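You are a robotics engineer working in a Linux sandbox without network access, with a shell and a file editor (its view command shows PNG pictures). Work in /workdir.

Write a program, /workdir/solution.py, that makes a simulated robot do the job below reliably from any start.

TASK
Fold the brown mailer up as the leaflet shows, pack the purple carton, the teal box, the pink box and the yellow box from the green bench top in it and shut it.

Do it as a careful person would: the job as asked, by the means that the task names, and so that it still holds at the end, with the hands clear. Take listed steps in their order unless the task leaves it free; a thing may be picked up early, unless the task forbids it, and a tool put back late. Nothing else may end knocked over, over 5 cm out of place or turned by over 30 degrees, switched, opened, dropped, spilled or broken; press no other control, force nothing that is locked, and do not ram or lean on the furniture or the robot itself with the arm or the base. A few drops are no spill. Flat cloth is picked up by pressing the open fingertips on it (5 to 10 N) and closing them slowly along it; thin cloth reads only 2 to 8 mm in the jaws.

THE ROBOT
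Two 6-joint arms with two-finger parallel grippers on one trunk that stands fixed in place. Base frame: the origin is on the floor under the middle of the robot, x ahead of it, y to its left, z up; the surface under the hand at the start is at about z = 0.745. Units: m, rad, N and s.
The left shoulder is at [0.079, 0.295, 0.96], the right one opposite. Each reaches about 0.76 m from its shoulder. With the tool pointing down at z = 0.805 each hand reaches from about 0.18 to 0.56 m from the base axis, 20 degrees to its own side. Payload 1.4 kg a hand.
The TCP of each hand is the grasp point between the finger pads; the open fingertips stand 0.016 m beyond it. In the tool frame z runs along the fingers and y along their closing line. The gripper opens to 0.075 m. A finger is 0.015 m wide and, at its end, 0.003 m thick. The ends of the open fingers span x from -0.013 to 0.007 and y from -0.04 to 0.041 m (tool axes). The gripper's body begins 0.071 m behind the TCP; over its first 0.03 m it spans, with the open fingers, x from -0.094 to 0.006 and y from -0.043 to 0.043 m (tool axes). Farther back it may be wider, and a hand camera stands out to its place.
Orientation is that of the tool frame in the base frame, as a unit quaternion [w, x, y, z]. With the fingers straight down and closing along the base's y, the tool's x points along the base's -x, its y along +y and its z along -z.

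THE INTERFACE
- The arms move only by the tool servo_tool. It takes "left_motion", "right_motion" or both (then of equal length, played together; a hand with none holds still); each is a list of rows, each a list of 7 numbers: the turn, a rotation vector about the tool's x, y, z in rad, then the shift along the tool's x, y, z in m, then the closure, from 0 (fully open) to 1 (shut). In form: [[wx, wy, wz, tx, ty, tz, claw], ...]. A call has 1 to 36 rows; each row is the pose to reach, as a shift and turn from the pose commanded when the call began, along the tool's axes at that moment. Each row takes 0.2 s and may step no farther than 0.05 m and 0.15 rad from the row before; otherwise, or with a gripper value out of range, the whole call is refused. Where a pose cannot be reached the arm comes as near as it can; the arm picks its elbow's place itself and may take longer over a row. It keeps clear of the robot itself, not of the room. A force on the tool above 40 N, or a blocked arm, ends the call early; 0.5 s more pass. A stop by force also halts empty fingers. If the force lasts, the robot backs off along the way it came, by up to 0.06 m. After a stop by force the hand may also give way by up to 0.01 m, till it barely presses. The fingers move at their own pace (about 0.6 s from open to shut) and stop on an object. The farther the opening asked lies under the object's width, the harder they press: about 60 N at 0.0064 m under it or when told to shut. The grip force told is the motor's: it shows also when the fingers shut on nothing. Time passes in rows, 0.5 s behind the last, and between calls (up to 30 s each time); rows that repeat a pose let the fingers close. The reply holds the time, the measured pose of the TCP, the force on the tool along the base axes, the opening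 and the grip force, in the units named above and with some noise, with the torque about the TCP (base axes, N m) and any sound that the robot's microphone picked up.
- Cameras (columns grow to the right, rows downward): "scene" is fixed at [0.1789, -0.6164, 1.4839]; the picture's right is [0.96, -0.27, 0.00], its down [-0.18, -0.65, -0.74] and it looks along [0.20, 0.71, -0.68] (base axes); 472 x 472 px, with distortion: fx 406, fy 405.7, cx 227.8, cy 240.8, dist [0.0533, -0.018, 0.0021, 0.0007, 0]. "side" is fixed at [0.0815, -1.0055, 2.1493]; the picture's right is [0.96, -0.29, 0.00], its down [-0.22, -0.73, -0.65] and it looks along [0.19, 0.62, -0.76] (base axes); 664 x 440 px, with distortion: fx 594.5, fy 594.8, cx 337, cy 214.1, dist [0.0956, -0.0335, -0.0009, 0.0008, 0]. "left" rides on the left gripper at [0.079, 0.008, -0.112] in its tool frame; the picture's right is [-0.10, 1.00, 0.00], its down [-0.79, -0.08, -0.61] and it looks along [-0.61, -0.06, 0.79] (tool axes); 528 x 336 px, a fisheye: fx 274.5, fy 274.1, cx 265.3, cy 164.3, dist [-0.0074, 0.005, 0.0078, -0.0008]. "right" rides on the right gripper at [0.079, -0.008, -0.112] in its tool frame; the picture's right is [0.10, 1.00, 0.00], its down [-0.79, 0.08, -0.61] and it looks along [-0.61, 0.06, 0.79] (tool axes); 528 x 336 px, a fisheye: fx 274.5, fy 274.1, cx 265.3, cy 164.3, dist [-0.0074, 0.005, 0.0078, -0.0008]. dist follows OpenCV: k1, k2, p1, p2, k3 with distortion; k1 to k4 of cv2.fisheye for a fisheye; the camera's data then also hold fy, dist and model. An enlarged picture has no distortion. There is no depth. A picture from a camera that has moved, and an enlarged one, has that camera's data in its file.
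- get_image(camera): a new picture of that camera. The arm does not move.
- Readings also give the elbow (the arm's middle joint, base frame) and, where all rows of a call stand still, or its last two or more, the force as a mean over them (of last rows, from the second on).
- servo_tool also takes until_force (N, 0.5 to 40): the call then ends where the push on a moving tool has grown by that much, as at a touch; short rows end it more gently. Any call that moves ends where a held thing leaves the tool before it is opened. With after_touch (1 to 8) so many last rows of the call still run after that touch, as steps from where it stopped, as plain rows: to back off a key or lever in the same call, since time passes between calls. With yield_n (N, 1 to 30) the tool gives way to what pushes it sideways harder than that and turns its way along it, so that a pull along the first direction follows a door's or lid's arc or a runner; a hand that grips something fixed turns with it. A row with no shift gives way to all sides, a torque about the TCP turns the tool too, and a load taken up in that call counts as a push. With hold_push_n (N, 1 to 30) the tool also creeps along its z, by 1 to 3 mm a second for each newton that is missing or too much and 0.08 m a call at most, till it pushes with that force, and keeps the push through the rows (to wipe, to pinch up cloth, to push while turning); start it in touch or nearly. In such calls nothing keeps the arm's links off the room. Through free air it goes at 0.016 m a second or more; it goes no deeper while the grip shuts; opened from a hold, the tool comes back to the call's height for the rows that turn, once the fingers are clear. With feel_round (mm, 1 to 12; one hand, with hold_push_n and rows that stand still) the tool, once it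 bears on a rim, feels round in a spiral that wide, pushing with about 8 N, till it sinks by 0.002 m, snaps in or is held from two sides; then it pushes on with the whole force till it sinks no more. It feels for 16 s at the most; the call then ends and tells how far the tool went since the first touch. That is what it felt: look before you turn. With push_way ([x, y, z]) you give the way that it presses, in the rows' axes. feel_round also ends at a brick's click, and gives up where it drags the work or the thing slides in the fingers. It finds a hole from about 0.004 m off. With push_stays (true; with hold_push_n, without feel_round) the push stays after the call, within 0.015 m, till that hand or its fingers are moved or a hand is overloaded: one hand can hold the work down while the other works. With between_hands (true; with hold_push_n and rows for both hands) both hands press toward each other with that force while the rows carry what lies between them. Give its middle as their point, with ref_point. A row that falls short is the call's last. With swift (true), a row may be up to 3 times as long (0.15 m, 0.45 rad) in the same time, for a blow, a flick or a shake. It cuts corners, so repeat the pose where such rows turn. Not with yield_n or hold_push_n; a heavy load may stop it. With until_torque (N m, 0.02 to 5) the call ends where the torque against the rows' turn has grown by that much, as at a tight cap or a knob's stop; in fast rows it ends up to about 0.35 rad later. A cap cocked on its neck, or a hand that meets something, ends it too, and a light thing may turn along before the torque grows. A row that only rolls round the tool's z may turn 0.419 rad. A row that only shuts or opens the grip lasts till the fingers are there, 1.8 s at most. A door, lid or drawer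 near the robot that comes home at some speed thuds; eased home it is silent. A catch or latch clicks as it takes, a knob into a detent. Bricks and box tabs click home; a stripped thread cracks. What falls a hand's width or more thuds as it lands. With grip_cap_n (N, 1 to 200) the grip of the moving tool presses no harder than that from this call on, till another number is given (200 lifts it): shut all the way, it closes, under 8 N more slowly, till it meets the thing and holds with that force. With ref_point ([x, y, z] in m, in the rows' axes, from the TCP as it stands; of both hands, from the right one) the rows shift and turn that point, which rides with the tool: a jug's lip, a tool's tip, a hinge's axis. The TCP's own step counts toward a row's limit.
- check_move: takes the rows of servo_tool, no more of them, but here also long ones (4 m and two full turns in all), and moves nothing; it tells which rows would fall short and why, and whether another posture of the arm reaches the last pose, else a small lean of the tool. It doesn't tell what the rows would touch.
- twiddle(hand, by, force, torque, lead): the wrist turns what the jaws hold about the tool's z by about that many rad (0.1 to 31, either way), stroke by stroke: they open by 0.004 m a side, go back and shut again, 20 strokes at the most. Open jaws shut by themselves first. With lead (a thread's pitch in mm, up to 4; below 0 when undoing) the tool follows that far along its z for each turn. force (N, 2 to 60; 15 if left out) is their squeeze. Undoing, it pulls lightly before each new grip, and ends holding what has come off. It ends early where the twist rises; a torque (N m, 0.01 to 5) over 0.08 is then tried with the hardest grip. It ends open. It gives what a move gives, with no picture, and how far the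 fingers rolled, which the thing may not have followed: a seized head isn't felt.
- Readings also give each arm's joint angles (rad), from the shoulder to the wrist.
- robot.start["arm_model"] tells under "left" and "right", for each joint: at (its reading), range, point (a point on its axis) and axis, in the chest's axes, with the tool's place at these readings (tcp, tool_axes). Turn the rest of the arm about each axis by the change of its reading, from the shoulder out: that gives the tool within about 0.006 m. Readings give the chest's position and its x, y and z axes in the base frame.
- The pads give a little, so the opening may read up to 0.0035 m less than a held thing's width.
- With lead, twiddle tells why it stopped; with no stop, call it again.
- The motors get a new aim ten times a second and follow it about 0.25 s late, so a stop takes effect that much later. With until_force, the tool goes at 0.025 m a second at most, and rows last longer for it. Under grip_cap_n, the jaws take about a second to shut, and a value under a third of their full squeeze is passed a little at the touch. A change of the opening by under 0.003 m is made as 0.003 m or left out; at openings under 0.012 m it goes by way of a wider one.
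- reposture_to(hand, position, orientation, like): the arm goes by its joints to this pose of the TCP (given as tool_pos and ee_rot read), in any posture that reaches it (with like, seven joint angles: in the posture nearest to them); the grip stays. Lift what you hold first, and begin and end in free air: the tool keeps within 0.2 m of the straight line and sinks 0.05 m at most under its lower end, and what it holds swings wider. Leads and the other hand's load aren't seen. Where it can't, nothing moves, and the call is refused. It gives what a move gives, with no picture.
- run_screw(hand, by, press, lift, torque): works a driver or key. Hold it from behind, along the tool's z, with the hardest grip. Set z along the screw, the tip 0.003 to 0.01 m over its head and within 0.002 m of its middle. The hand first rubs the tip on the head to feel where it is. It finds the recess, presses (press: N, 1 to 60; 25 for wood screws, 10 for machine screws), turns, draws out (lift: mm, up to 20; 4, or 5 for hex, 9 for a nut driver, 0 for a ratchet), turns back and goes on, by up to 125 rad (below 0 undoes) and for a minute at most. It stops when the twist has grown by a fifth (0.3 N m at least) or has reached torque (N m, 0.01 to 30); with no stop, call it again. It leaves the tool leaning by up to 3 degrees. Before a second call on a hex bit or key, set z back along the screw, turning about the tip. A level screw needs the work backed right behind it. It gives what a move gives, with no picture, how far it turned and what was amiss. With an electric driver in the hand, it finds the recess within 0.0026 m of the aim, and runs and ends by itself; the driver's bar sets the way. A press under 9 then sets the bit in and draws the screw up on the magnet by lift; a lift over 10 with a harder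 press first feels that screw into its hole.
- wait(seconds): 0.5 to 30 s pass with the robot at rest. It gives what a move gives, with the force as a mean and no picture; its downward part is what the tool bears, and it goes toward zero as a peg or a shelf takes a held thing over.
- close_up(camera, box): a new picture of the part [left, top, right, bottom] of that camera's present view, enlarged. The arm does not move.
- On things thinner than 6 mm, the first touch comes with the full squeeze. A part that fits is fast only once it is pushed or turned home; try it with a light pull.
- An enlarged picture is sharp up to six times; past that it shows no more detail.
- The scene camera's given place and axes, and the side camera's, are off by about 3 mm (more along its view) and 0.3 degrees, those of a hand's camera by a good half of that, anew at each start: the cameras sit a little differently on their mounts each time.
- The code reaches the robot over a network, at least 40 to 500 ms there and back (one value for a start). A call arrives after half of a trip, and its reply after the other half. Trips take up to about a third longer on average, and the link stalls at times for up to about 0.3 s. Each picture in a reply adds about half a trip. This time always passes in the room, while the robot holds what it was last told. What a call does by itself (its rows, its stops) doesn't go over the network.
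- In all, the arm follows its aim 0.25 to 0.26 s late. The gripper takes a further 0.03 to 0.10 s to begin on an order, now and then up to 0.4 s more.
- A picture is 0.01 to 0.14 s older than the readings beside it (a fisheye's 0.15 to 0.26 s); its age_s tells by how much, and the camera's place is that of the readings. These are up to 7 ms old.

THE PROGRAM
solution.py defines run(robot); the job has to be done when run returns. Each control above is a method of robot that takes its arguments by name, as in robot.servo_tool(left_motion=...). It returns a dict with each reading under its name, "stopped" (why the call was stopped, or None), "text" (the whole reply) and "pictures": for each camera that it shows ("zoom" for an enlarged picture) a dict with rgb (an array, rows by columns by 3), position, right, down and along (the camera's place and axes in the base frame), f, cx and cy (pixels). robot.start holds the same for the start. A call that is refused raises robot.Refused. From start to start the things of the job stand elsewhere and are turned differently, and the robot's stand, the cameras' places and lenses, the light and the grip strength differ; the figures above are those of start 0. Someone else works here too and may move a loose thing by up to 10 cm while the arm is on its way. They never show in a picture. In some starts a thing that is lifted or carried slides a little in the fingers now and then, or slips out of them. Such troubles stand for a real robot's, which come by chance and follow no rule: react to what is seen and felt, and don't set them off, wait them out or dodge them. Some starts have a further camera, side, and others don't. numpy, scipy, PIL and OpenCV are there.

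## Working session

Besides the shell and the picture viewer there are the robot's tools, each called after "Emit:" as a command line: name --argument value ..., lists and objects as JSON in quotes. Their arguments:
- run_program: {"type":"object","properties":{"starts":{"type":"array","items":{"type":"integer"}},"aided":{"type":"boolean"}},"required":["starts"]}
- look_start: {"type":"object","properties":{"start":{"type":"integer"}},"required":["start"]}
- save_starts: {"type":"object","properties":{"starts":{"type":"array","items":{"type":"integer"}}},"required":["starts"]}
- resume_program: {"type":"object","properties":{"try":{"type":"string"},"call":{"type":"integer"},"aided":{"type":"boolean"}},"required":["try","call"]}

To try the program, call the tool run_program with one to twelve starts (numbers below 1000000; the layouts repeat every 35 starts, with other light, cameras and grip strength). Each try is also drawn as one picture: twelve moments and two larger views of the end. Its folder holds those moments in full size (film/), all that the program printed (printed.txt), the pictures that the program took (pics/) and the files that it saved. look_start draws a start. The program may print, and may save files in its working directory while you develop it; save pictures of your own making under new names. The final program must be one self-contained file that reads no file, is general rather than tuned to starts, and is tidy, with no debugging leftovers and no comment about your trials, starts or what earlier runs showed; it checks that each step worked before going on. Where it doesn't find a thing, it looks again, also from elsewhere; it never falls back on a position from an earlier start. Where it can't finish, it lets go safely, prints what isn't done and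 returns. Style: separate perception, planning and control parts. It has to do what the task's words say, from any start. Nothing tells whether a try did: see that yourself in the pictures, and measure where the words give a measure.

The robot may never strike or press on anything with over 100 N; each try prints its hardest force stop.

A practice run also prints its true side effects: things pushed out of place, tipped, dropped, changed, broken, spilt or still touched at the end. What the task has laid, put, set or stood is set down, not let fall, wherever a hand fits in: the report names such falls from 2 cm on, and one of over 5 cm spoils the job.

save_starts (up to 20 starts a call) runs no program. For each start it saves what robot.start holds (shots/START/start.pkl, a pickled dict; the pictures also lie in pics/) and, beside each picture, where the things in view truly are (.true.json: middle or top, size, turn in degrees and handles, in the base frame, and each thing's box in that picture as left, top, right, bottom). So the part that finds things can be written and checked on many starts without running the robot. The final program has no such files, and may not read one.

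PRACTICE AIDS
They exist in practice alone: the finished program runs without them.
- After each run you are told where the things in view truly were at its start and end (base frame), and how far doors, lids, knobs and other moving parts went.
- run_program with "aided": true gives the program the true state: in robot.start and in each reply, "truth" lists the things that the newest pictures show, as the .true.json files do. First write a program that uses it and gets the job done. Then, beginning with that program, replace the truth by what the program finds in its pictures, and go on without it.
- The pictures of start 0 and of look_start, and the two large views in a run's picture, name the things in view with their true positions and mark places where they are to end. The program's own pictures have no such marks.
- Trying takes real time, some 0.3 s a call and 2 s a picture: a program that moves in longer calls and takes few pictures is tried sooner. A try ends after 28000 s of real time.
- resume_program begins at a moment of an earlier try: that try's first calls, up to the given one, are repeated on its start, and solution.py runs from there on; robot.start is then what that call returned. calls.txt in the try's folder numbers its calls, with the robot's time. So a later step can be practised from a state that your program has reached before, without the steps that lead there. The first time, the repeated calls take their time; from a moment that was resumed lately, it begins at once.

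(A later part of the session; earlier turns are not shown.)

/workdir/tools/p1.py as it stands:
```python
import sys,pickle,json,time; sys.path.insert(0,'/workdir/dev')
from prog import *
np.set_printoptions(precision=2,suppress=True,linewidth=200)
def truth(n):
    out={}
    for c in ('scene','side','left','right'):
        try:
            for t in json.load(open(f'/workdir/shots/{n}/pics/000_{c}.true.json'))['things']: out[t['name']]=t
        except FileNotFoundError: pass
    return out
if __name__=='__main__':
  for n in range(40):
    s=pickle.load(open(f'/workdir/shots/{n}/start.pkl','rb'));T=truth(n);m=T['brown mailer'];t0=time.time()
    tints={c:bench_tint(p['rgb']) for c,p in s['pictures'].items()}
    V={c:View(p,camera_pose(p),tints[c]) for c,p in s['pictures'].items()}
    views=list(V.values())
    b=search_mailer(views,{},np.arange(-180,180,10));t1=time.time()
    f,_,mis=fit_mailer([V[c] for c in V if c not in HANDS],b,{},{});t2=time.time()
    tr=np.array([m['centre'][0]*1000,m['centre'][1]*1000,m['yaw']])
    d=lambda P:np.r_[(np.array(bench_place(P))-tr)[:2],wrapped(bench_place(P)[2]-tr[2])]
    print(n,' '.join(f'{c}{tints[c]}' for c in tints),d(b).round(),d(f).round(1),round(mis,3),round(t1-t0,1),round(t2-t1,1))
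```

```bash
cd /workdir; sed -n 60,108p tools/dry2.py; cat tools/l.sh
```

```text
        w=s.rig._read
    def survey(s):
        m=s.T['brown mailer'];s.place=on_bench(m['centre'][0]*1000,m['centre'][1]*1000,m['yaw'])
        s.rig.move(**{hand: surveying(hand)[:1] for hand in HANDS}, hold=1)
        for P in zip(*[[watching(h),*calibrating(h,s.place),watching(h),*surveying(h),watching(h),surveying(h)[-1]] for h in HANDS]): s.rig.move(**{h:[p] for h,p in zip(HANDS,P)},speed=200,hold=1)
        p=s.robot.start['pictures'];V=[View(x,camera_pose(x),bench_tint(x['rgb'])) for c,x in p.items() if c not in HANDS]
        s.bench=Bench(*s.robot.bench)
        for k,b in s.boxes.items():
            t=s.T.get(k) or {'centre':[.5,.45],'yaw':0};b.place=on_bench(t['centre'][0]*1000,t['centre'][1]*1000,t['yaw']+90)
    def look(s,hands,unsure=None):
        away={h:[watching(h)] for h in hands if apart(s.hands[h].aim.tip,watching(h).tip)[0]>1}
        if away: s.rig.move(**away,speed=220,hold=1)
        s.robot.pics+=len(hands)+2
    def locate(s,box,views,near=None): return True
    def shut(s,hand,widths): super().shut(hand,(-1,99))
    def pick(s,hand,box,grasp,squared,width):
        s.robot.said.append(f'{box.name[:2]}{hand[0].upper()}');return super().pick(hand,box,grasp,squared,0)
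    def pack_box(s,box):
        prog.search_box=lambda *a:s.place[:3,3];return super().pack_box(box)
    def lock_side(s,hand,*a):
        s.robot.fat=True;super().lock_side(hand,*a);s.robot.fat=False
    def guide_tuck(s):
        s.hands['right'].width=44;super().guide_tuck();return True
    def pinch_wings(s,*a):
        try: super().pinch_wings(*a)
        except Failed as f:
            if 'wing' not in str(f): raise
    def draw_nearer(s,hand,box): s.robot.said.append('<'+box.colour[0]+'>');super().draw_nearer(hand,box)
BENCH={}
_jf=Arm.joints_for
def jf(s,tip):
    try: return _jf(s,tip)
    except Failed:
        f=[x for x in inspect.stack(0) if isinstance(x.frame.f_locals.get('self'),Job) and x.function not in('move','until','<lambda>','<dictcomp>')]
        q,m=s.rough_joints(tip[None]),s.margins([tip]);raise Failed('reach '+'/'.join(f'{x.function}:{x.lineno}' for x in f[:2])+f' side {s.side} tip {tip[:3,3].round()} z {tip[:3,2].round(2)} q {q[0].round(2)} m {m[0]:.2f}')
Arm.joints_for=jf
def one(n,verbose=False):
    r=Mock(n);r.said=[];j=r.job=J(r,n);ts=[];err=''
    V=[View(x,camera_pose(x),bench_tint(x['rgb'])) for c,x in r.start['pictures'].items()];B=measure_bench(V);f,l=B.front,B.left;r.bench=(f,f+490,max(l,500))
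    for r.step,(name,step) in enumerate(j.steps()):
        t=r.t
        try: step()
        except Failed as f: err=f'{name}: {f}';break
        ts.append(round(r.t-t))
        if name.startswith('clear'): r.said.append(' '+' '.join(str(np.round(bench_place(b.place)).astype(int)) for b in j.boxes.values())+' ')
    return n,ts,r.n,err,np.round(r.bench),''.join(r.said),r.warn
if __name__=='__main__':
    from multiprocessing import Pool
    seen={}
cd /workdir; cat src/[1-6]_*.py > dev/prog.py; for n in "$@"; do sed -n "${n}p" dev/prog.py; done
```

```bash
cd /workdir; sed -i 's/^    def locate(s,box,views,near=None): return True/&\n    def between_jaws(s,*a): return True/' tools/dry2.py; time timeout 570 python3 -u tools/dry2.py 2>&1 | cut -c1-260 | tail -60
```

```text
Trying again: the tuck is not folded.
Trying again: the tuck does not fold.
Trying again: the tuck is not folded.
Trying again: the tuck is not folded.
Trying again: the tuck is not folded.
Trying again: the tuck does not fold.
Trying again: the tuck is not folded.
Trying again: the tuck is not folded.
Trying again: the tuck is not folded.
Trying again: the tuck does not fold.
Trying again: the tuck is not folded.
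Trying again: the tuck is not folded.
Trying again: the tuck is not folded.
Trying again: the tuck does not fold.
33 [53, 111, 123, 60, 132, 138, 158] 516 [185. 675. 655.] yeLpiLpuRpuLteRteL [ 300  440 -150] [ 550  440 -165] [470 440  15] [ 390  440 -165] puLteLpiLyeL fold the lid's flaps and shut it: the lid is not shut
Trying again: the tuck is not folded.
Trying again: the tuck is not folded.
Trying again: the tuck is not folded.
Trying again: the tuck does not fold.
Trying again: the tuck is not folded.
Trying again: the tuck is not folded.
Trying again: the tuck is not folded.
Trying again: the tuck does not fold.
Trying again: the tuck is not folded.
Trying again: the tuck is not folded.
Trying again: the tuck is not folded.
Trying again: the tuck does not fold.
Trying again: the tuck is not folded.
Trying again: the tuck is not folded.
Trying again: the tuck is not folded.
Trying again: the tuck does not fold.
Trying again: the tuck is not folded.
Trying again: the tuck is not folded.
Trying again: the tuck is not folded.
Trying again: the tuck does not fold.
Trying again: the tuck is not folded.
Trying again: the tuck is not folded.
Trying again: the tuck is not folded.
Trying again: the tuck does not fold.
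Trying again: the tuck is not folded.
Trying again: the tuck is not folded.
Trying again: the tuck is not folded.
Trying again: the tuck does not fold.
34 [53, 110, 123, 60, 132, 138, 156] 516 [190. 680. 570.] piLyeLpuRpuLteRteL [320 440  15] [ 570  440 -165] [410 440   0] [ 490  440 -165] puLteLpiLyeL fold the lid's flaps and shut it: the lid is not shut
('near left j5', 'turn_back_wall:1811/attempt:1798') 28 [(0.18, 0), (0.18, 1), (0.18, 3), (0.18, 4)]
('near left j5', 'shut:1479/turn_back_wall:1812') 28 [(0.18, 0), (0.18, 1), (0.18, 3), (0.18, 4)]
('near right j4', 'release:1486/turn_back_wall:1818') 35 [(0.08, 28), (0.09, 0), (0.09, 1), (0.09, 3)]
('near left j5', 'turn_back_wall:1819/attempt:1798') 28 [(0.19, 0), (0.19, 1), (0.19, 3), (0.19, 4)]
('low left', 'turn_back_wall:1819/attempt:1798') 35 [(-14.45, 21), (-13.97, 22), (-13.93, 9), (-13.68, 19)]
('low left', 'turn_back_wall:1822/attempt:1798') 35 [(-8.77, 21), (-8.34, 9), (-8.34, 22), (-8.12, 19)]
('body left', 'release:1486/attempt:1885') 35 [(-2.36, 22), (-2.35, 21), (-2.34, 33), (-2.27, 7)]
('near right j4', 'put_tuck_in:2111/attempt:2056') 35 [(0.19, 0), (0.19, 1), (0.19, 2), (0.19, 3)]
('near right j6', 'turn_back_wall:1809/attempt:1798') 6 [(0.1, 21), (0.11, 9), (0.11, 22), (0.12, 19)]
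('near right j6', 'release:1486/turn_back_wall:1818') 6 [(0.07, 21), (0.08, 9), (0.08, 22), (0.09, 19)]
('low left', 'draw_nearer:1604/park:1691') 1 [(-11.86, 14)]
('body right', 'park:1685/clear_bench:1707') 1 [(-0.79, 14)]
('body right', 'pick:1631/transfer:1663') 2 [(-6.48, 25), (-1.85, 21)]
('sill', 'travel:1598/hover:1613') 1 [(8.03, 25)]
('sill', 'pick:1631/transfer:1663') 1 [(9.53, 25)]
('near right j4', 'stroke:1727/slide_blank:1732') 3 [(0.08, 27), (0.15, 32), (0.19, 34)]
real	6m50.245s
user	12m57.540s
sys	0m1.163s
```

```bash
cd /workdir; J=$(ls -td /tmp/bash_jobs.*/* | sed -n 2p); echo $J; timeout 500 python3 -u tools/dry2.py 7 14 19 10 22 9 21 26 12 2>&1 | grep -v "^Trying again: the tuck" | cut -c1-230 | head -24
```

```text
7 [53, 126, 110, 60, 132, 139, 157] 516 [275. 765. 605.] yeLpiLteRteL<p>puRpuL [325 440  15] [585 440  15] [ 505  440 -165] [ 425  440 -165] puLteLpiLyeL fold the lid's flaps and shut it: the lid is not shut
14 [53, 136, 109, 60, 132, 138, 175] 523 [285. 775. 550.] yeL<p>piLpuRpuLteRteL [335 420  15] [ 585  420 -165] [505 420  15] [425 420  15] puLteLpiLyeL fold the lid's flaps and shut it: the lid is not shut
19 [52, 134, 96, 60, 132, 140, 174] 518 [280. 770. 515.] yeLpiLteRteL<p>puRpuL [330 385  15] [580 385  15] [500 385  15] [ 420  385 -165] puLteLpiLyeL fold the lid's flaps and shut it: the lid is not shut
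10 [52, 107, 110, 60, 132, 137, 156] 511 [240. 730. 555.] yeLpiLpuRpuLteRteL [ 320  425 -165] [ 570  425 -165] [490 425  15] [ 410  425 -165] puLteLpiLyeL fold the lid's flaps and shut it: the lid is not shut
22 [52, 108, 110, 60, 132, 138, 174] 518 [285. 775. 510.] yeLpiLpuRpuLteRteL [335 380  15] [ 585  380 -165] [505 380  15] [425 380  15] puLteLpiLyeL fold the lid's flaps and shut it: the lid is not shut
9 [54, 117, 125, 60, 132, 138, 174] 523 [280. 770. 510.] piLyeLpuRpuLteRteL [330 380  15] [ 580  380 -165] [420 380  15] [500 380  15] puLteLpiLyeL fold the lid's flaps and shut it: the lid is not shut
21 [53, 114, 111, 60, 132, 138, 174] 518 [140. 630. 500.] piLyeLpuRpuLteRteL [320 370  15] [570 370  15] [ 410  370 -165] [ 490  370 -165] puLteLpiLyeL fold the lid's flaps and shut it: the lid is not shut
26 [52, 105, 95, 60, 132, 138, 157] 506 [150. 640. 565.] yeLpiLteRteLpuRpuL [320 435  15] [580 435  15] [410 435  15] [500 435  15] puLteLpiLyeL fold the lid's flaps and shut it: the lid is not shut
12 [53, 112, 109, 60, 132, 138, 175] 518 [270. 760. 550.] yeLpiLpuRpuLteRteL [ 320  420 -165] [ 570  420 -165] [490 420  15] [410 420  15] puLteLpiLyeL fold the lid's flaps and shut it: the lid is not shut
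('near left j5', 'turn_back_wall:1811/attempt:1798') 5 [(0.18, 7), (0.18, 26), (0.19, 10), (0.2, 12)]
('near left j5', 'shut:1479/turn_back_wall:1812') 5 [(0.18, 7), (0.18, 26), (0.19, 10), (0.2, 12)]
('near right j4', 'release:1486/turn_back_wall:1818') 9 [(0.09, 7), (0.1, 10), (0.1, 12), (0.1, 14)]
('near left j5', 'turn_back_wall:1819/attempt:1798') 5 [(0.19, 7), (0.19, 10), (0.19, 26), (0.2, 12)]
('low left', 'turn_back_wall:1819/attempt:1798') 9 [(-14.45, 21), (-13.97, 22), (-13.93, 9), (-13.68, 19)]
('low left', 'turn_back_wall:1822/attempt:1798') 9 [(-8.77, 21), (-8.34, 9), (-8.34, 22), (-8.12, 19)]
('body left', 'release:1486/attempt:1885') 9 [(-2.36, 22), (-2.35, 21), (-2.27, 7), (-2.15, 12)]
('near right j4', 'put_tuck_in:2111/attempt:2056') 9 [(0.19, 7), (0.19, 9), (0.19, 10), (0.19, 12)]
('low left', 'draw_nearer:1604/park:1691') 1 [(-11.86, 14)]
('body right', 'park:1685/clear_bench:1707') 1 [(-0.79, 14)]
('near right j6', 'turn_back_wall:1809/attempt:1798') 4 [(0.1, 21), (0.11, 9), (0.11, 22), (0.12, 19)]
('near right j6', 'release:1486/turn_back_wall:1818') 4 [(0.07, 21), (0.08, 9), (0.08, 22), (0.09, 19)]
('body right', 'pick:1631/transfer:1663') 1 [(-1.85, 21)]
```

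Emit:
run_program --starts '[30,42,49,54,40,41,56,60,36,37,38,39]' --aided true

```text
start 30: the program ran to its end; ended at 215 s after 160 calls; force stops 0; side effects: none; picture: runs/083_start30/film.png
truly, at the start (base frame, m): brown mailer middle [0.377, 0.115, 0.746], turned -79.0 degrees; purple carton middle [0.594, -0.244, 0.759], turned -82.0 degrees; brown mailer inside top [0.381, 0.116, 0.748], turned -79.0 degrees; teal box middle [0.569, -0.064, 0.753], turned -118.0 degrees; pink box middle [0.495, 0.364, 0.753], turned 166.0 degrees; yellow box middle [0.338, 0.449, 0.753], turned -32.0 degrees; brown mailer left outer wall middle [0.35, 0.245, 0.746], turned to -0.0 degrees (shut 90.0, open 0.0); brown mailer left wall top middle [0.343, 0.282, 0.746], turned to 0.0 degrees (shut 90.0, open 0.0); brown mailer left front ear middle [0.263, 0.216, 0.746], turned to -0.0 degrees (shut 90.0, open 0.0); brown mailer left inner wall middle [0.336, 0.318, 0.746], turned to 0.0 degrees (shut 90.0, open 0.0); brown mailer left back ear middle [0.443, 0.252, 0.746], turned to 0.0 degrees (shut 90.0, open 0.0); brown mailer front wall middle [0.286, 0.097, 0.746], turned to 0.0 degrees (shut 90.0, open 0.0); brown mailer back wall middle [0.468, 0.134, 0.746], turned to -0.0 degrees (shut 90.0, open 0.0); brown mailer left lid wing middle [0.535, 0.262, 0.746], turned to 0.0 degrees (shut 90.0, open 0.0); brown mailer lid middle [0.558, 0.152, 0.746], turned to -0.0 degrees (shut 90.0, open 0.0); brown mailer right front ear middle [0.311, -0.022, 0.746], turned to -0.0 degrees (shut 90.0, open 0.0)
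truly, at the end (base frame, m): brown mailer middle [0.377, 0.115, 0.746], turned -79.0 degrees; purple carton middle [0.594, -0.244, 0.759], turned -82.0 degrees; brown mailer inside top [0.381, 0.116, 0.748], turned -79.0 degrees; teal box middle [0.569, -0.064, 0.753], turned -118.0 degrees; pink box middle [0.495, 0.364, 0.753], turned 166.0 degrees; yellow box middle [0.386, 0.44, 0.753], turned -76.0 degrees; brown mailer left inner wall middle [0.336, 0.318, 0.746], turned to 0.0 degrees (shut 90.0, open 0.0); brown mailer left wall top middle [0.343, 0.282, 0.746], turned to 0.0 degrees (shut 90.0, open 0.0); brown mailer left outer wall middle [0.35, 0.245, 0.746], turned to -0.0 degrees (shut 90.0, open 0.0); brown mailer left front ear middle [0.263, 0.216, 0.746], turned to -0.0 degrees (shut 90.0, open 0.0); brown mailer left back ear middle [0.443, 0.252, 0.746], turned to 0.0 degrees (shut 90.0, open 0.0); brown mailer front wall middle [0.286, 0.097, 0.746], turned to 0.0 degrees (shut 90.0, open 0.0); brown mailer left lid wing middle [0.535, 0.262, 0.746], turned to 0.0 degrees (shut 90.0, open 0.0); brown mailer back wall middle [0.468, 0.134, 0.746], turned to -0.0 degrees (shut 90.0, open 0.0); brown mailer right inner wall middle [0.418, -0.087, 0.746], turned to 0.0 degrees (shut 90.0, open 0.0); brown mailer lid middle [0.558, 0.152, 0.746], turned to -0.0 degrees (shut 90.0, open 0.0)
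truly, parts that move: brown mailer left outer wall turns from 90 (shut) to 0 (open) degrees: -0 at the start, -0 to -0 on the way, -0 at the end; brown mailer left wall top turns from 90 (shut) to 0 (open) degrees: 0 at the start, 0 to 0 on the way, 0 at the end; brown mailer left front ear turns from 90 (shut) to 0 (open) degrees: -0 at the start, -0 to -0 on the way, -0 at the end; brown mailer left inner wall turns from 90 (shut) to 0 (open) degrees: 0 at the start, 0 to 0 on the way, 0 at the end; brown mailer left back ear turns from 90 (shut) to 0 (open) degrees: 0 at the start, 0 to 0 on the way, 0 at the end; brown mailer front wall turns from 90 (shut) to 0 (open) degrees: 0 at the start, 0 to 0 on the way, 0 at the end; brown mailer back wall turns from 90 (shut) to 0 (open) degrees: -0 at the start, -0 to -0 on the way, -0 at the end; brown mailer left lid wing turns from 90 (shut) to 0 (open) degrees: 0 at the start, 0 to 0 on the way, 0 at the end
Trying again: the pink box is not in the jaws.
Trying again: the pink box is not in the jaws.
Trying again: the pink box is not in the jaws.
Trying again: the pink box is not in the jaws.
Trying again: the pink box is not in the jaws.
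Trying again: the pink box is not in the jaws.
Stopped in clear the boxes out of the way: the pink box could not be moved

start 42: the program ran to its end; ended at 208 s after 171 calls; force stops 0; side effects: none; picture: runs/083_start42/film.png
truly, at the start (base frame, m): brown mailer middle [0.436, 0.059, 0.746], turned -104.0 degrees; purple carton middle [0.679, -0.209, 0.759], turned -124.0 degrees; brown mailer inside top [0.439, 0.058, 0.748], turned -104.0 degrees; teal box middle [0.552, -0.23, 0.753], turned -134.0 degrees; pink box middle [0.373, 0.38, 0.753], turned 81.0 degrees; yellow box middle [0.361, 0.295, 0.753], turned 167.0 degrees; brown mailer front wall middle [0.346, 0.081, 0.746], turned to 0.0 degrees (shut 90.0, open 0.0); brown mailer left front ear middle [0.376, 0.199, 0.746], turned to -0.0 degrees (shut 90.0, open 0.0); brown mailer left outer wall middle [0.468, 0.187, 0.746], turned to -0.0 degrees (shut 90.0, open 0.0); brown mailer right front ear middle [0.317, -0.037, 0.746], turned to -0.0 degrees (shut 90.0, open 0.0); brown mailer left wall top middle [0.477, 0.223, 0.746], turned to 0.0 degrees (shut 90.0, open 0.0); brown mailer left inner wall middle [0.486, 0.259, 0.746], turned to 0.0 degrees (shut 90.0, open 0.0); brown mailer right outer wall middle [0.403, -0.07, 0.746], turned to -0.0 degrees (shut 90.0, open 0.0); brown mailer back wall middle [0.526, 0.036, 0.746], turned to -0.0 degrees (shut 90.0, open 0.0); brown mailer right inner wall middle [0.385, -0.142, 0.746], turned to 0.0 degrees (shut 90.0, open 0.0); brown mailer left back ear middle [0.554, 0.154, 0.746], turned to 0.0 degrees (shut 90.0, open 0.0)
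truly, at the end (base frame, m): brown mailer middle [0.436, 0.059, 0.746], turned -104.0 degrees; purple carton middle [0.679, -0.209, 0.759], turned -124.0 degrees; brown mailer inside top [0.439, 0.058, 0.748], turned -104.0 degrees; teal box middle [0.552, -0.23, 0.753], turned -134.0 degrees; pink box middle [0.373, 0.38, 0.753], turned 81.0 degrees; yellow box middle [0.429, 0.439, 0.753], turned 103.0 degrees; brown mailer left front ear middle [0.376, 0.199, 0.746], turned to -0.0 degrees (shut 90.0, open 0.0); brown mailer left inner wall middle [0.486, 0.259, 0.746], turned to 0.0 degrees (shut 90.0, open 0.0); brown mailer left wall top middle [0.477, 0.223, 0.746], turned to 0.0 degrees (shut 90.0, open 0.0); brown mailer left outer wall middle [0.468, 0.187, 0.746], turned to -0.0 degrees (shut 90.0, open 0.0); brown mailer right inner wall middle [0.385, -0.142, 0.746], turned to 0.0 degrees (shut 90.0, open 0.0); brown mailer front wall middle [0.346, 0.081, 0.746], turned to 0.0 degrees (shut 90.0, open 0.0); brown mailer right wall top middle [0.394, -0.106, 0.746], turned to 0.0 degrees (shut 90.0, open 0.0); brown mailer left back ear middle [0.554, 0.154, 0.746], turned to 0.0 degrees (shut 90.0, open 0.0); brown mailer right outer wall middle [0.403, -0.07, 0.746], turned to -0.0 degrees (shut 90.0, open 0.0); brown mailer right front ear middle [0.317, -0.037, 0.746], turned to -0.0 degrees (shut 90.0, open 0.0)
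truly, parts that move: brown mailer front wall turns from 90 (shut) to 0 (open) degrees: 0 at the start, 0 to 0 on the way, 0 at the end; brown mailer left front ear turns from 90 (shut) to 0 (open) degrees: -0 at the start, -0 to -0 on the way, -0 at the end; brown mailer left outer wall turns from 90 (shut) to 0 (open) degrees: -0 at the start, -0 to -0 on the way, -0 at the end; brown mailer right front ear turns from 90 (shut) to 0 (open) degrees: -0 at the start, -0 to -0 on the way, -0 at the end; brown mailer left wall top turns from 90 (shut) to 0 (open) degrees: 0 at the start, 0 to 0 on the way, 0 at the end; brown mailer left inner wall turns from 90 (shut) to 0 (open) degrees: 0 at the start, 0 to 0 on the way, 0 at the end; brown mailer right outer wall turns from 90 (shut) to 0 (open) degrees: -0 at the start, -0 to -0 on the way, -0 at the end; brown mailer back wall turns from 90 (shut) to 0 (open) degrees: -0 at the start, -0 to -0 on the way, -0 at the end
Trying again: the pink box is not in the jaws.
Trying again: the pink box is not in the jaws.
Trying again: the pink box is not in the jaws.
Trying again: the pink box is not in the jaws.
Trying again: the pink box is not in the jaws.
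Trying again: the pink box is not in the jaws.
Stopped in clear the boxes out of the way: the pink box could not be moved

start 49: the program ran to its end; ended at 216 s after 158 calls; force stops 0; side effects: none; picture: runs/083_start49/film.png
truly, at the start (base frame, m): brown mailer middle [0.421, -0.035, 0.746], turned -95.0 degrees; purple carton middle [0.645, -0.241, 0.759], turned -104.0 degrees; brown mailer inside top [0.425, -0.035, 0.748], turned -95.0 degrees; teal box middle [0.679, -0.337, 0.753], turned 113.0 degrees; pink box middle [0.689, 0.142, 0.753], turned -81.0 degrees; yellow box middle [0.687, 0.26, 0.753], turned 175.0 degrees; brown mailer right front ear middle [0.32, -0.149, 0.746], turned to -0.0 degrees (shut 90.0, open 0.0); brown mailer right wall top middle [0.407, -0.204, 0.746], turned to 0.0 degrees (shut 90.0, open 0.0); brown mailer right outer wall middle [0.41, -0.167, 0.746], turned to -0.0 degrees (shut 90.0, open 0.0); brown mailer right inner wall middle [0.404, -0.241, 0.746], turned to 0.0 degrees (shut 90.0, open 0.0); brown mailer right back ear middle [0.503, -0.163, 0.746], turned to 0.0 degrees (shut 90.0, open 0.0); brown mailer front wall middle [0.329, -0.028, 0.746], turned to 0.0 degrees (shut 90.0, open 0.0); brown mailer back wall middle [0.514, -0.043, 0.746], turned to -0.0 degrees (shut 90.0, open 0.0); brown mailer right lid wing middle [0.596, -0.162, 0.746], turned to 0.0 degrees (shut 90.0, open 0.0); brown mailer left front ear middle [0.34, 0.093, 0.746], turned to -0.0 degrees (shut 90.0, open 0.0); brown mailer lid middle [0.605, -0.05, 0.746], turned to -0.0 degrees (shut 90.0, open 0.0)
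truly, at the end (base frame, m): brown mailer middle [0.421, -0.035, 0.746], turned -95.0 degrees; purple carton middle [0.645, -0.241, 0.759], turned -104.0 degrees; brown mailer inside top [0.425, -0.035, 0.748], turned -95.0 degrees; teal box middle [0.679, -0.337, 0.753], turned 113.0 degrees; pink box middle [0.608, 0.179, 0.753], turned -82.0 degrees; yellow box middle [0.432, 0.415, 0.753], turned -90.0 degrees; brown mailer right inner wall middle [0.404, -0.241, 0.746], turned to 0.0 degrees (shut 90.0, open 0.0); brown mailer right wall top middle [0.407, -0.204, 0.746], turned to 0.0 degrees (shut 90.0, open 0.0); brown mailer left inner wall middle [0.438, 0.171, 0.746], turned to 0.0 degrees (shut 90.0, open 0.0); brown mailer right front ear middle [0.32, -0.149, 0.746], turned to -0.0 degrees (shut 90.0, open 0.0); brown mailer right outer wall middle [0.41, -0.167, 0.746], turned to -0.0 degrees (shut 90.0, open 0.0); brown mailer left wall top middle [0.435, 0.134, 0.746], turned to 0.0 degrees (shut 90.0, open 0.0); brown mailer left front ear middle [0.34, 0.093, 0.746], turned to -0.0 degrees (shut 90.0, open 0.0); brown mailer left outer wall middle [0.432, 0.097, 0.746], turned to -0.0 degrees (shut 90.0, open 0.0); brown mailer right back ear middle [0.503, -0.163, 0.746], turned to 0.0 degrees (shut 90.0, open 0.0); brown mailer left back ear middle [0.522, 0.078, 0.746], turned to 0.0 degrees (shut 90.0, open 0.0)
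truly, parts that move: brown mailer right front ear turns from 90 (shut) to 0 (open) degrees: -0 at the start, -0 to -0 on the way, -0 at the end; brown mailer right wall top turns from 90 (shut) to 0 (open) degrees: 0 at the start, 0 to 0 on the way, 0 at the end; brown mailer right outer wall turns from 90 (shut) to 0 (open) degrees: -0 at the start, -0 to -0 on the way, -0 at the end; brown mailer right inner wall turns from 90 (shut) to 0 (open) degrees: 0 at the start, 0 to 0 on the way, 0 at the end; brown mailer right back ear turns from 90 (shut) to 0 (open) degrees: 0 at the start, 0 to 0 on the way, 0 at the end; brown mailer front wall turns from 90 (shut) to 0 (open) degrees: 0 at the start, 0 to 0 on the way, 0 at the end; brown mailer back wall turns from 90 (shut) to 0 (open) degrees: -0 at the start, -0 to -0 on the way, -0 at the end; brown mailer right lid wing turns from 90 (shut) to 0 (open) degrees: 0 at the start, 0 to 0 on the way, 0 at the end
Trying again: the pink box is not in the jaws.
Trying again: the pink box is not in the jaws.
Trying again: the pink box is not in the jaws.
Trying again: the pink box is not in the jaws.
Trying again: the pink box is not in the jaws.
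Stopped in clear the boxes out of the way: the pink box could not be moved

start 54: the program ran to its end; ended at 223 s after 165 calls; force stops 0; side effects: none; picture: runs/083_start54/film.png
truly, at the start (base frame, m): brown mailer middle [0.434, -0.046, 0.746], turned -60.0 degrees; purple carton middle [0.734, -0.324, 0.759], turned -156.0 degrees; brown mailer inside top [0.438, -0.044, 0.748], turned -60.0 degrees; teal box middle [0.646, -0.239, 0.753], turned -98.0 degrees; pink box middle [0.555, 0.272, 0.753], turned -33.0 degrees; yellow box middle [0.373, 0.295, 0.753], turned 22.0 degrees; brown mailer right front ear middle [0.415, -0.197, 0.746], turned to -0.0 degrees (shut 90.0, open 0.0); brown mailer front wall middle [0.354, -0.092, 0.746], turned to 0.0 degrees (shut 90.0, open 0.0); brown mailer right outer wall middle [0.5, -0.161, 0.746], turned to -0.0 degrees (shut 90.0, open 0.0); brown mailer right wall top middle [0.519, -0.193, 0.746], turned to 0.0 degrees (shut 90.0, open 0.0); brown mailer left front ear middle [0.294, 0.014, 0.746], turned to -0.0 degrees (shut 90.0, open 0.0); brown mailer left inner wall middle [0.332, 0.133, 0.746], turned to 0.0 degrees (shut 90.0, open 0.0); brown mailer left wall top middle [0.35, 0.102, 0.746], turned to 0.0 degrees (shut 90.0, open 0.0); brown mailer right inner wall middle [0.537, -0.225, 0.746], turned to 0.0 degrees (shut 90.0, open 0.0); brown mailer left outer wall middle [0.368, 0.069, 0.746], turned to -0.0 degrees (shut 90.0, open 0.0); brown mailer right back ear middle [0.574, -0.105, 0.746], turned to 0.0 degrees (shut 90.0, open 0.0)
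truly, at the end (base frame, m): brown mailer middle [0.434, -0.046, 0.746], turned -60.0 degrees; purple carton middle [0.734, -0.324, 0.759], turned -156.0 degrees; brown mailer inside top [0.438, -0.044, 0.748], turned -60.0 degrees; teal box middle [0.646, -0.239, 0.753], turned -98.0 degrees; pink box middle [0.555, 0.272, 0.753], turned -33.0 degrees; yellow box middle [0.431, 0.362, 0.753], turned 90.0 degrees; brown mailer left inner wall middle [0.332, 0.133, 0.746], turned to 0.0 degrees (shut 90.0, open 0.0); brown mailer right front ear middle [0.415, -0.197, 0.746], turned to -0.0 degrees (shut 90.0, open 0.0); brown mailer left wall top middle [0.35, 0.102, 0.746], turned to 0.0 degrees (shut 90.0, open 0.0); brown mailer left outer wall middle [0.368, 0.069, 0.746], turned to -0.0 degrees (shut 90.0, open 0.0); brown mailer left back ear middle [0.453, 0.105, 0.746], turned to 0.0 degrees (shut 90.0, open 0.0); brown mailer front wall middle [0.354, -0.092, 0.746], turned to 0.0 degrees (shut 90.0, open 0.0); brown mailer right inner wall middle [0.537, -0.225, 0.746], turned to 0.0 degrees (shut 90.0, open 0.0); brown mailer right wall top middle [0.519, -0.193, 0.746], turned to 0.0 degrees (shut 90.0, open 0.0); brown mailer right outer wall middle [0.5, -0.161, 0.746], turned to -0.0 degrees (shut 90.0, open 0.0); brown mailer left lid wing middle [0.539, 0.143, 0.746], turned to 0.0 degrees (shut 90.0, open 0.0)
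truly, parts that move: brown mailer right front ear turns from 90 (shut) to 0 (open) degrees: -0 at the start, -0 to -0 on the way, -0 at the end; brown mailer front wall turns from 90 (shut) to 0 (open) degrees: 0 at the start, 0 to 0 on the way, 0 at the end; brown mailer right outer wall turns from 90 (shut) to 0 (open) degrees: -0 at the start, -0 to -0 on the way, -0 at the end; brown mailer right wall top turns from 90 (shut) to 0 (open) degrees: 0 at the start, 0 to 0 on the way, 0 at the end; brown mailer left front ear turns from 90 (shut) to 0 (open) degrees: -0 at the start, -0 to -0 on the way, -0 at the end; brown mailer left inner wall turns from 90 (shut) to 0 (open) degrees: 0 at the start, 0 to 0 on the way, 0 at the end; brown mailer left wall top turns from 90 (shut) to 0 (open) degrees: 0 at the start, 0 to 0 on the way, 0 at the end; brown mailer right inner wall turns from 90 (shut) to 0 (open) degrees: 0 at the start, 0 to 0 on the way, 0 at the end
Trying again: the pink box is not in the jaws.
Trying again: the pink box is not in the jaws.
Trying again: the pink box is not in the jaws.
Trying again: the pink box is not in the jaws.
Trying again: the pink box is not in the jaws.
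Trying again: the pink box is not in the jaws.
Stopped in clear the boxes out of the way: the pink box could not be moved

start 40: the program ran to its end; ended at 212 s after 164 calls; force stops 0; side effects: none; picture: runs/083_start40/film.png
truly, at the start (base frame, m): brown mailer middle [0.291, 0.012, 0.746], turned -113.0 degrees; purple carton middle [0.361, -0.329, 0.759], turned -136.0 degrees; brown mailer inside top [0.295, 0.01, 0.748], turned -113.0 degrees; teal box middle [0.573, -0.226, 0.753], turned 80.0 degrees; pink box middle [0.333, 0.366, 0.753], turned -30.0 degrees; yellow box middle [0.245, 0.299, 0.753], turned -71.0 degrees; brown mailer left inner wall middle [0.371, 0.202, 0.746], turned to 0.0 degrees (shut 90.0, open 0.0); brown mailer right back ear middle [0.329, -0.136, 0.746], turned to 0.0 degrees (shut 90.0, open 0.0); brown mailer left wall top middle [0.357, 0.168, 0.746], turned to 0.0 degrees (shut 90.0, open 0.0); brown mailer left outer wall middle [0.343, 0.134, 0.746], turned to -0.0 degrees (shut 90.0, open 0.0); brown mailer right outer wall middle [0.24, -0.111, 0.746], turned to -0.0 degrees (shut 90.0, open 0.0); brown mailer right wall top middle [0.226, -0.145, 0.746], turned to 0.0 degrees (shut 90.0, open 0.0); brown mailer left front ear middle [0.254, 0.159, 0.746], turned to -0.0 degrees (shut 90.0, open 0.0); brown mailer right inner wall middle [0.212, -0.179, 0.746], turned to 0.0 degrees (shut 90.0, open 0.0); brown mailer right lid wing middle [0.419, -0.163, 0.746], turned to 0.0 degrees (shut 90.0, open 0.0); brown mailer back wall middle [0.377, -0.024, 0.746], turned to -0.0 degrees (shut 90.0, open 0.0)
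truly, at the end (base frame, m): brown mailer middle [0.291, 0.012, 0.746], turned -113.0 degrees; purple carton middle [0.361, -0.329, 0.759], turned -136.0 degrees; brown mailer inside top [0.295, 0.01, 0.748], turned -113.0 degrees; teal box middle [0.573, -0.226, 0.753], turned 80.0 degrees; pink box middle [0.328, 0.367, 0.753], turned -26.0 degrees; yellow box middle [0.42, 0.412, 0.753], turned 164.0 degrees; brown mailer left inner wall middle [0.371, 0.202, 0.746], turned to 0.0 degrees (shut 90.0, open 0.0); brown mailer left wall top middle [0.357, 0.168, 0.746], turned to 0.0 degrees (shut 90.0, open 0.0); brown mailer left front ear middle [0.254, 0.159, 0.746], turned to -0.0 degrees (shut 90.0, open 0.0); brown mailer left outer wall middle [0.343, 0.134, 0.746], turned to -0.0 degrees (shut 90.0, open 0.0); brown mailer right inner wall middle [0.212, -0.179, 0.746], turned to 0.0 degrees (shut 90.0, open 0.0); brown mailer right back ear middle [0.329, -0.136, 0.746], turned to 0.0 degrees (shut 90.0, open 0.0); brown mailer right wall top middle [0.226, -0.145, 0.746], turned to 0.0 degrees (shut 90.0, open 0.0); brown mailer right lid wing middle [0.419, -0.163, 0.746], turned to 0.0 degrees (shut 90.0, open 0.0); brown mailer right outer wall middle [0.24, -0.111, 0.746], turned to -0.0 degrees (shut 90.0, open 0.0); brown mailer left back ear middle [0.423, 0.088, 0.746], turned to 0.0 degrees (shut 90.0, open 0.0)
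truly, parts that move: brown mailer left inner wall turns from 90 (shut) to 0 (open) degrees: 0 at the start, 0 to 0 on the way, 0 at the end; brown mailer right back ear turns from 90 (shut) to 0 (open) degrees: 0 at the start, 0 to 0 on the way, 0 at the end; brown mailer left wall top turns from 90 (shut) to 0 (open) degrees: 0 at the start, 0 to 0 on the way, 0 at the end; brown mailer left outer wall turns from 90 (shut) to 0 (open) degrees: -0 at the start, -0 to -0 on the way, -0 at the end; brown mailer right outer wall turns from 90 (shut) to 0 (open) degrees: -0 at the start, -0 to -0 on the way, -0 at the end; brown mailer right wall top turns from 90 (shut) to 0 (open) degrees: 0 at the start, 0 to 0 on the way, 0 at the end; brown mailer left front ear turns from 90 (shut) to 0 (open) degrees: -0 at the start, -0 to -0 on the way, -0 at the end; brown mailer right inner wall turns from 90 (shut) to 0 (open) degrees: 0 at the start, 0 to 0 on the way, 0 at the end
Trying again: the pink box is not in the jaws.
Trying again: the pink box is not in the jaws.
Trying again: the pink box is not in the jaws.
Trying again: the pink box is not in the jaws.
Trying again: the pink box is not in the jaws.
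Trying again: the pink box is not in the jaws.
Stopped in clear the boxes out of the way: the pink box could not be moved

start 41: the program ran to its end; ended at 215 s after 155 calls; force stops 0; side effects: none; picture: runs/083_start41/film.png
truly, at the start (base frame, m): brown mailer middle [0.369, 0.018, 0.746], turned -101.0 degrees; purple carton middle [0.338, -0.304, 0.759], turned 17.0 degrees; brown mailer inside top [0.372, 0.017, 0.748], turned -101.0 degrees; teal box middle [0.466, -0.234, 0.753], turned 161.0 degrees; pink box middle [0.258, 0.324, 0.753], turned 22.0 degrees; yellow box middle [0.547, 0.232, 0.753], turned -75.0 degrees; brown mailer left wall top middle [0.402, 0.185, 0.746], turned to 0.0 degrees (shut 90.0, open 0.0); brown mailer left outer wall middle [0.394, 0.148, 0.746], turned to -0.0 degrees (shut 90.0, open 0.0); brown mailer left front ear middle [0.302, 0.155, 0.746], turned to -0.0 degrees (shut 90.0, open 0.0); brown mailer left inner wall middle [0.409, 0.221, 0.746], turned to 0.0 degrees (shut 90.0, open 0.0); brown mailer right front ear middle [0.255, -0.083, 0.746], turned to -0.0 degrees (shut 90.0, open 0.0); brown mailer left back ear middle [0.482, 0.119, 0.746], turned to 0.0 degrees (shut 90.0, open 0.0); brown mailer right outer wall middle [0.343, -0.112, 0.746], turned to -0.0 degrees (shut 90.0, open 0.0); brown mailer right wall top middle [0.335, -0.149, 0.746], turned to 0.0 degrees (shut 90.0, open 0.0); brown mailer right inner wall middle [0.328, -0.185, 0.746], turned to 0.0 degrees (shut 90.0, open 0.0); brown mailer front wall middle [0.278, 0.036, 0.746], turned to 0.0 degrees (shut 90.0, open 0.0)
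truly, at the end (base frame, m): brown mailer middle [0.369, 0.018, 0.746], turned -101.0 degrees; purple carton middle [0.338, -0.304, 0.759], turned 17.0 degrees; brown mailer inside top [0.372, 0.017, 0.748], turned -101.0 degrees; teal box middle [0.466, -0.234, 0.753], turned 161.0 degrees; pink box middle [0.258, 0.324, 0.753], turned 22.0 degrees; yellow box middle [0.547, 0.232, 0.753], turned -75.0 degrees; brown mailer left inner wall middle [0.409, 0.221, 0.746], turned to 0.0 degrees (shut 90.0, open 0.0); brown mailer left front ear middle [0.302, 0.155, 0.746], turned to -0.0 degrees (shut 90.0, open 0.0); brown mailer right inner wall middle [0.328, -0.185, 0.746], turned to 0.0 degrees (shut 90.0, open 0.0); brown mailer left wall top middle [0.402, 0.185, 0.746], turned to 0.0 degrees (shut 90.0, open 0.0); brown mailer left outer wall middle [0.394, 0.148, 0.746], turned to -0.0 degrees (shut 90.0, open 0.0); brown mailer right wall top middle [0.335, -0.149, 0.746], turned to 0.0 degrees (shut 90.0, open 0.0); brown mailer right outer wall middle [0.343, -0.112, 0.746], turned to -0.0 degrees (shut 90.0, open 0.0); brown mailer right back ear middle [0.435, -0.119, 0.746], turned to 0.0 degrees (shut 90.0, open 0.0); brown mailer front wall middle [0.278, 0.036, 0.746], turned to 0.0 degrees (shut 90.0, open 0.0); brown mailer left back ear middle [0.482, 0.119, 0.746], turned to 0.0 degrees (shut 90.0, open 0.0)
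truly, parts that move: brown mailer left wall top turns from 90 (shut) to 0 (open) degrees: 0 at the start, 0 to 0 on the way, 0 at the end; brown mailer left outer wall turns from 90 (shut) to 0 (open) degrees: -0 at the start, -0 to -0 on the way, -0 at the end; brown mailer left front ear turns from 90 (shut) to 0 (open) degrees: -0 at the start, -0 to -0 on the way, -0 at the end; brown mailer left inner wall turns from 90 (shut) to 0 (open) degrees: 0 at the start, 0 to 0 on the way, 0 at the end; brown mailer right front ear turns from 90 (shut) to 0 (open) degrees: -0 at the start, -0 to -0 on the way, -0 at the end; brown mailer left back ear turns from 90 (shut) to 0 (open) degrees: 0 at the start, 0 to 0 on the way, 0 at the end; brown mailer right outer wall turns from 90 (shut) to 0 (open) degrees: -0 at the start, -0 to -0 on the way, -0 at the end; brown mailer right wall top turns from 90 (shut) to 0 (open) degrees: 0 at the start, 0 to 0 on the way, 0 at the end
Trying again: the pink box is not in the jaws.
Trying again: the pink box is not in the jaws.
Trying again: the pink box is not in the jaws.
Trying again: the pink box is not in the jaws.
Trying again: the pink box is not in the jaws.
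Trying again: the pink box is not in the jaws.
Stopped in clear the boxes out of the way: the pink box could not be moved

start 56: the program ran to its end; ended at 203 s after 152 calls; force stops 0; side effects: none; picture: runs/083_start56/film.png
truly, at the start (base frame, m): brown mailer middle [0.319, -0.107, 0.746], turned -91.0 degrees; purple carton middle [0.205, -0.401, 0.759], turned -131.0 degrees; brown mailer inside top [0.323, -0.108, 0.748], turned -91.0 degrees; teal box middle [0.469, -0.407, 0.753], turned -118.0 degrees; pink box middle [0.418, 0.184, 0.753], turned -13.0 degrees; yellow box middle [0.531, 0.131, 0.753], turned 114.0 degrees; brown mailer right inner wall middle [0.315, -0.314, 0.746], turned to 0.0 degrees (shut 90.0, open 0.0); brown mailer right wall top middle [0.316, -0.277, 0.746], turned to 0.0 degrees (shut 90.0, open 0.0); brown mailer left outer wall middle [0.322, 0.025, 0.746], turned to -0.0 degrees (shut 90.0, open 0.0); brown mailer left front ear middle [0.23, 0.016, 0.746], turned to -0.0 degrees (shut 90.0, open 0.0); brown mailer left wall top middle [0.323, 0.062, 0.746], turned to 0.0 degrees (shut 90.0, open 0.0); brown mailer right outer wall middle [0.317, -0.24, 0.746], turned to -0.0 degrees (shut 90.0, open 0.0); brown mailer left inner wall middle [0.323, 0.099, 0.746], turned to 0.0 degrees (shut 90.0, open 0.0); brown mailer right back ear middle [0.409, -0.231, 0.746], turned to 0.0 degrees (shut 90.0, open 0.0); brown mailer right front ear middle [0.225, -0.227, 0.746], turned to -0.0 degrees (shut 90.0, open 0.0); brown mailer left back ear middle [0.413, 0.012, 0.746], turned to 0.0 degrees (shut 90.0, open 0.0)
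truly, at the end (base frame, m): brown mailer middle [0.319, -0.107, 0.746], turned -91.0 degrees; purple carton middle [0.205, -0.401, 0.759], turned -131.0 degrees; brown mailer inside top [0.323, -0.108, 0.748], turned -91.0 degrees; teal box middle [0.469, -0.407, 0.753], turned -118.0 degrees; pink box middle [0.418, 0.184, 0.753], turned -13.0 degrees; yellow box middle [0.531, 0.131, 0.753], turned 114.0 degrees; brown mailer right inner wall middle [0.315, -0.314, 0.746], turned to 0.0 degrees (shut 90.0, open 0.0); brown mailer right wall top middle [0.316, -0.277, 0.746], turned to 0.0 degrees (shut 90.0, open 0.0); brown mailer right outer wall middle [0.317, -0.24, 0.746], turned to -0.0 degrees (shut 90.0, open 0.0); brown mailer right front ear middle [0.225, -0.227, 0.746], turned to -0.0 degrees (shut 90.0, open 0.0); brown mailer right back ear middle [0.409, -0.231, 0.746], turned to 0.0 degrees (shut 90.0, open 0.0); brown mailer left inner wall middle [0.323, 0.099, 0.746], turned to 0.0 degrees (shut 90.0, open 0.0); brown mailer right lid wing middle [0.502, -0.223, 0.746], turned to 0.0 degrees (shut 90.0, open 0.0); brown mailer left wall top middle [0.323, 0.062, 0.746], turned to 0.0 degrees (shut 90.0, open 0.0); brown mailer front wall middle [0.227, -0.106, 0.746], turned to 0.0 degrees (shut 90.0, open 0.0); brown mailer back wall middle [0.412, -0.109, 0.746], turned to -0.0 degrees (shut 90.0, open 0.0)
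truly, parts that move: brown mailer right inner wall turns from 90 (shut) to 0 (open) degrees: 0 at the start, 0 to 0 on the way, 0 at the end; brown mailer right wall top turns from 90 (shut) to 0 (open) degrees: 0 at the start, 0 to 0 on the way, 0 at the end; brown mailer left outer wall turns from 90 (shut) to 0 (open) degrees: -0 at the start, -0 to -0 on the way, -0 at the end; brown mailer left front ear turns from 90 (shut) to 0 (open) degrees: -0 at the start, -0 to -0 on the way, -0 at the end; brown mailer left wall top turns from 90 (shut) to 0 (open) degrees: 0 at the start, 0 to 0 on the way, 0 at the end; brown mailer right outer wall turns from 90 (shut) to 0 (open) degrees: -0 at the start, -0 to -0 on the way, -0 at the end; brown mailer left inner wall turns from 90 (shut) to 0 (open) degrees: 0 at the start, 0 to 0 on the way, 0 at the end; brown mailer right back ear turns from 90 (shut) to 0 (open) degrees: 0 at the start, 0 to 0 on the way, 0 at the end
Trying again: the pink box is not in the jaws.
Trying again: the pink box is not in the jaws.
Trying again: the pink box is not in the jaws.
Trying again: the pink box is not in the jaws.
Trying again: the pink box is not in the jaws.
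Trying again: the pink box is not in the jaws.
Stopped in clear the boxes out of the way: the pink box could not be moved

start 60: the program ran to its end; ended at 278 s after 197 calls; force stops 0; side effects: none; picture: runs/083_start60/film.png
truly, at the start (base frame, m): brown mailer middle [0.355, 0.199, 0.746], turned -163.0 degrees; purple carton middle [0.537, -0.166, 0.759], turned -20.0 degrees; brown mailer inside top [0.356, 0.196, 0.748], turned -163.0 degrees; teal box middle [0.204, -0.155, 0.753], turned 143.0 degrees; pink box middle [0.234, 0.367, 0.753], turned -16.0 degrees; yellow box middle [0.338, 0.476, 0.753], turned 75.0 degrees; brown mailer right lid wing middle [0.301, -0.01, 0.746], turned to 0.0 degrees (shut 90.0, open 0.0); brown mailer right back ear middle [0.266, 0.076, 0.746], turned to 0.0 degrees (shut 90.0, open 0.0); brown mailer front wall middle [0.328, 0.288, 0.746], turned to 0.0 degrees (shut 90.0, open 0.0); brown mailer lid middle [0.409, 0.023, 0.746], turned to -0.0 degrees (shut 90.0, open 0.0); brown mailer back wall middle [0.382, 0.11, 0.746], turned to -0.0 degrees (shut 90.0, open 0.0); brown mailer right outer wall middle [0.228, 0.161, 0.746], turned to -0.0 degrees (shut 90.0, open 0.0); brown mailer right front ear middle [0.212, 0.252, 0.746], turned to -0.0 degrees (shut 90.0, open 0.0); brown mailer right wall top middle [0.193, 0.15, 0.746], turned to -0.0 degrees (shut 90.0, open 0.0); brown mailer left front ear middle [0.444, 0.322, 0.746], turned to -0.0 degrees (shut 90.0, open 0.0); brown mailer right inner wall middle [0.157, 0.139, 0.746], turned to -0.0 degrees (shut 90.0, open 0.0)
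truly, at the end (base frame, m): brown mailer middle [0.355, 0.2, 0.747], turned -163.0 degrees; purple carton middle [0.537, -0.166, 0.759], turned -20.0 degrees; brown mailer inside top [0.356, 0.196, 0.748], turned -163.0 degrees; teal box middle [0.557, 0.442, 0.753], turned 103.0 degrees; pink box middle [0.404, 0.442, 0.753], turned -78.0 degrees; yellow box middle [0.483, 0.441, 0.753], turned 102.0 degrees; brown mailer front wall middle [0.328, 0.289, 0.747], turned to 0.0 degrees (shut 90.0, open 0.0); brown mailer right front ear middle [0.212, 0.252, 0.747], turned to 0.0 degrees (shut 90.0, open 0.0); brown mailer left front ear middle [0.444, 0.323, 0.747], turned to -0.0 degrees (shut 90.0, open 0.0); brown mailer right outer wall middle [0.228, 0.161, 0.747], turned to 0.0 degrees (shut 90.0, open 0.0); brown mailer left outer wall middle [0.482, 0.238, 0.747], turned to -0.0 degrees (shut 90.0, open 0.0); brown mailer right wall top middle [0.192, 0.15, 0.747], turned to 0.0 degrees (shut 90.0, open 0.0); brown mailer left wall top middle [0.517, 0.249, 0.747], turned to -0.0 degrees (shut 90.0, open 0.0); brown mailer back wall middle [0.382, 0.111, 0.747], turned to -0.0 degrees (shut 90.0, open 0.0); brown mailer right inner wall middle [0.157, 0.14, 0.747], turned to 0.0 degrees (shut 90.0, open 0.0); brown mailer right back ear middle [0.265, 0.077, 0.747], turned to 0.0 degrees (shut 90.0, open 0.0)
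truly, parts that move: brown mailer right lid wing turns from 90 (shut) to 0 (open) degrees: 0 at the start, 0 to 0 on the way, 0 at the end; brown mailer right back ear turns from 90 (shut) to 0 (open) degrees: 0 at the start, 0 to 0 on the way, 0 at the end; brown mailer front wall turns from 90 (shut) to 0 (open) degrees: 0 at the start, 0 to 0 on the way, 0 at the end; brown mailer lid turns from 90 (shut) to 0 (open) degrees: -0 at the start, -0 to -0 on the way, 0 at the end; brown mailer back wall turns from 90 (shut) to 0 (open) degrees: -0 at the start, -0 to -0 on the way, -0 at the end; brown mailer right outer wall turns from 90 (shut) to 0 (open) degrees: -0 at the start, -0 to -0 on the way, 0 at the end; brown mailer right front ear turns from 90 (shut) to 0 (open) degrees: -0 at the start, -0 to -0 on the way, 0 at the end; brown mailer right wall top turns from 90 (shut) to 0 (open) degrees: -0 at the start, -0 to -0 on the way, 0 at the end
Trying again: the purple carton is not in the jaws.
Trying again: the purple carton is not in the jaws.
Trying again: the purple carton is not in the jaws.
Trying again: the purple carton is not in the jaws.
Trying again: the purple carton is not in the jaws.
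Trying again: the purple carton is not in the jaws.
Stopped in clear the boxes out of the way: the purple carton could not be moved

start 36: the program ran to its end; ended at 206 s after 173 calls; force stops 0; side effects: none; picture: runs/083_start36/film.png
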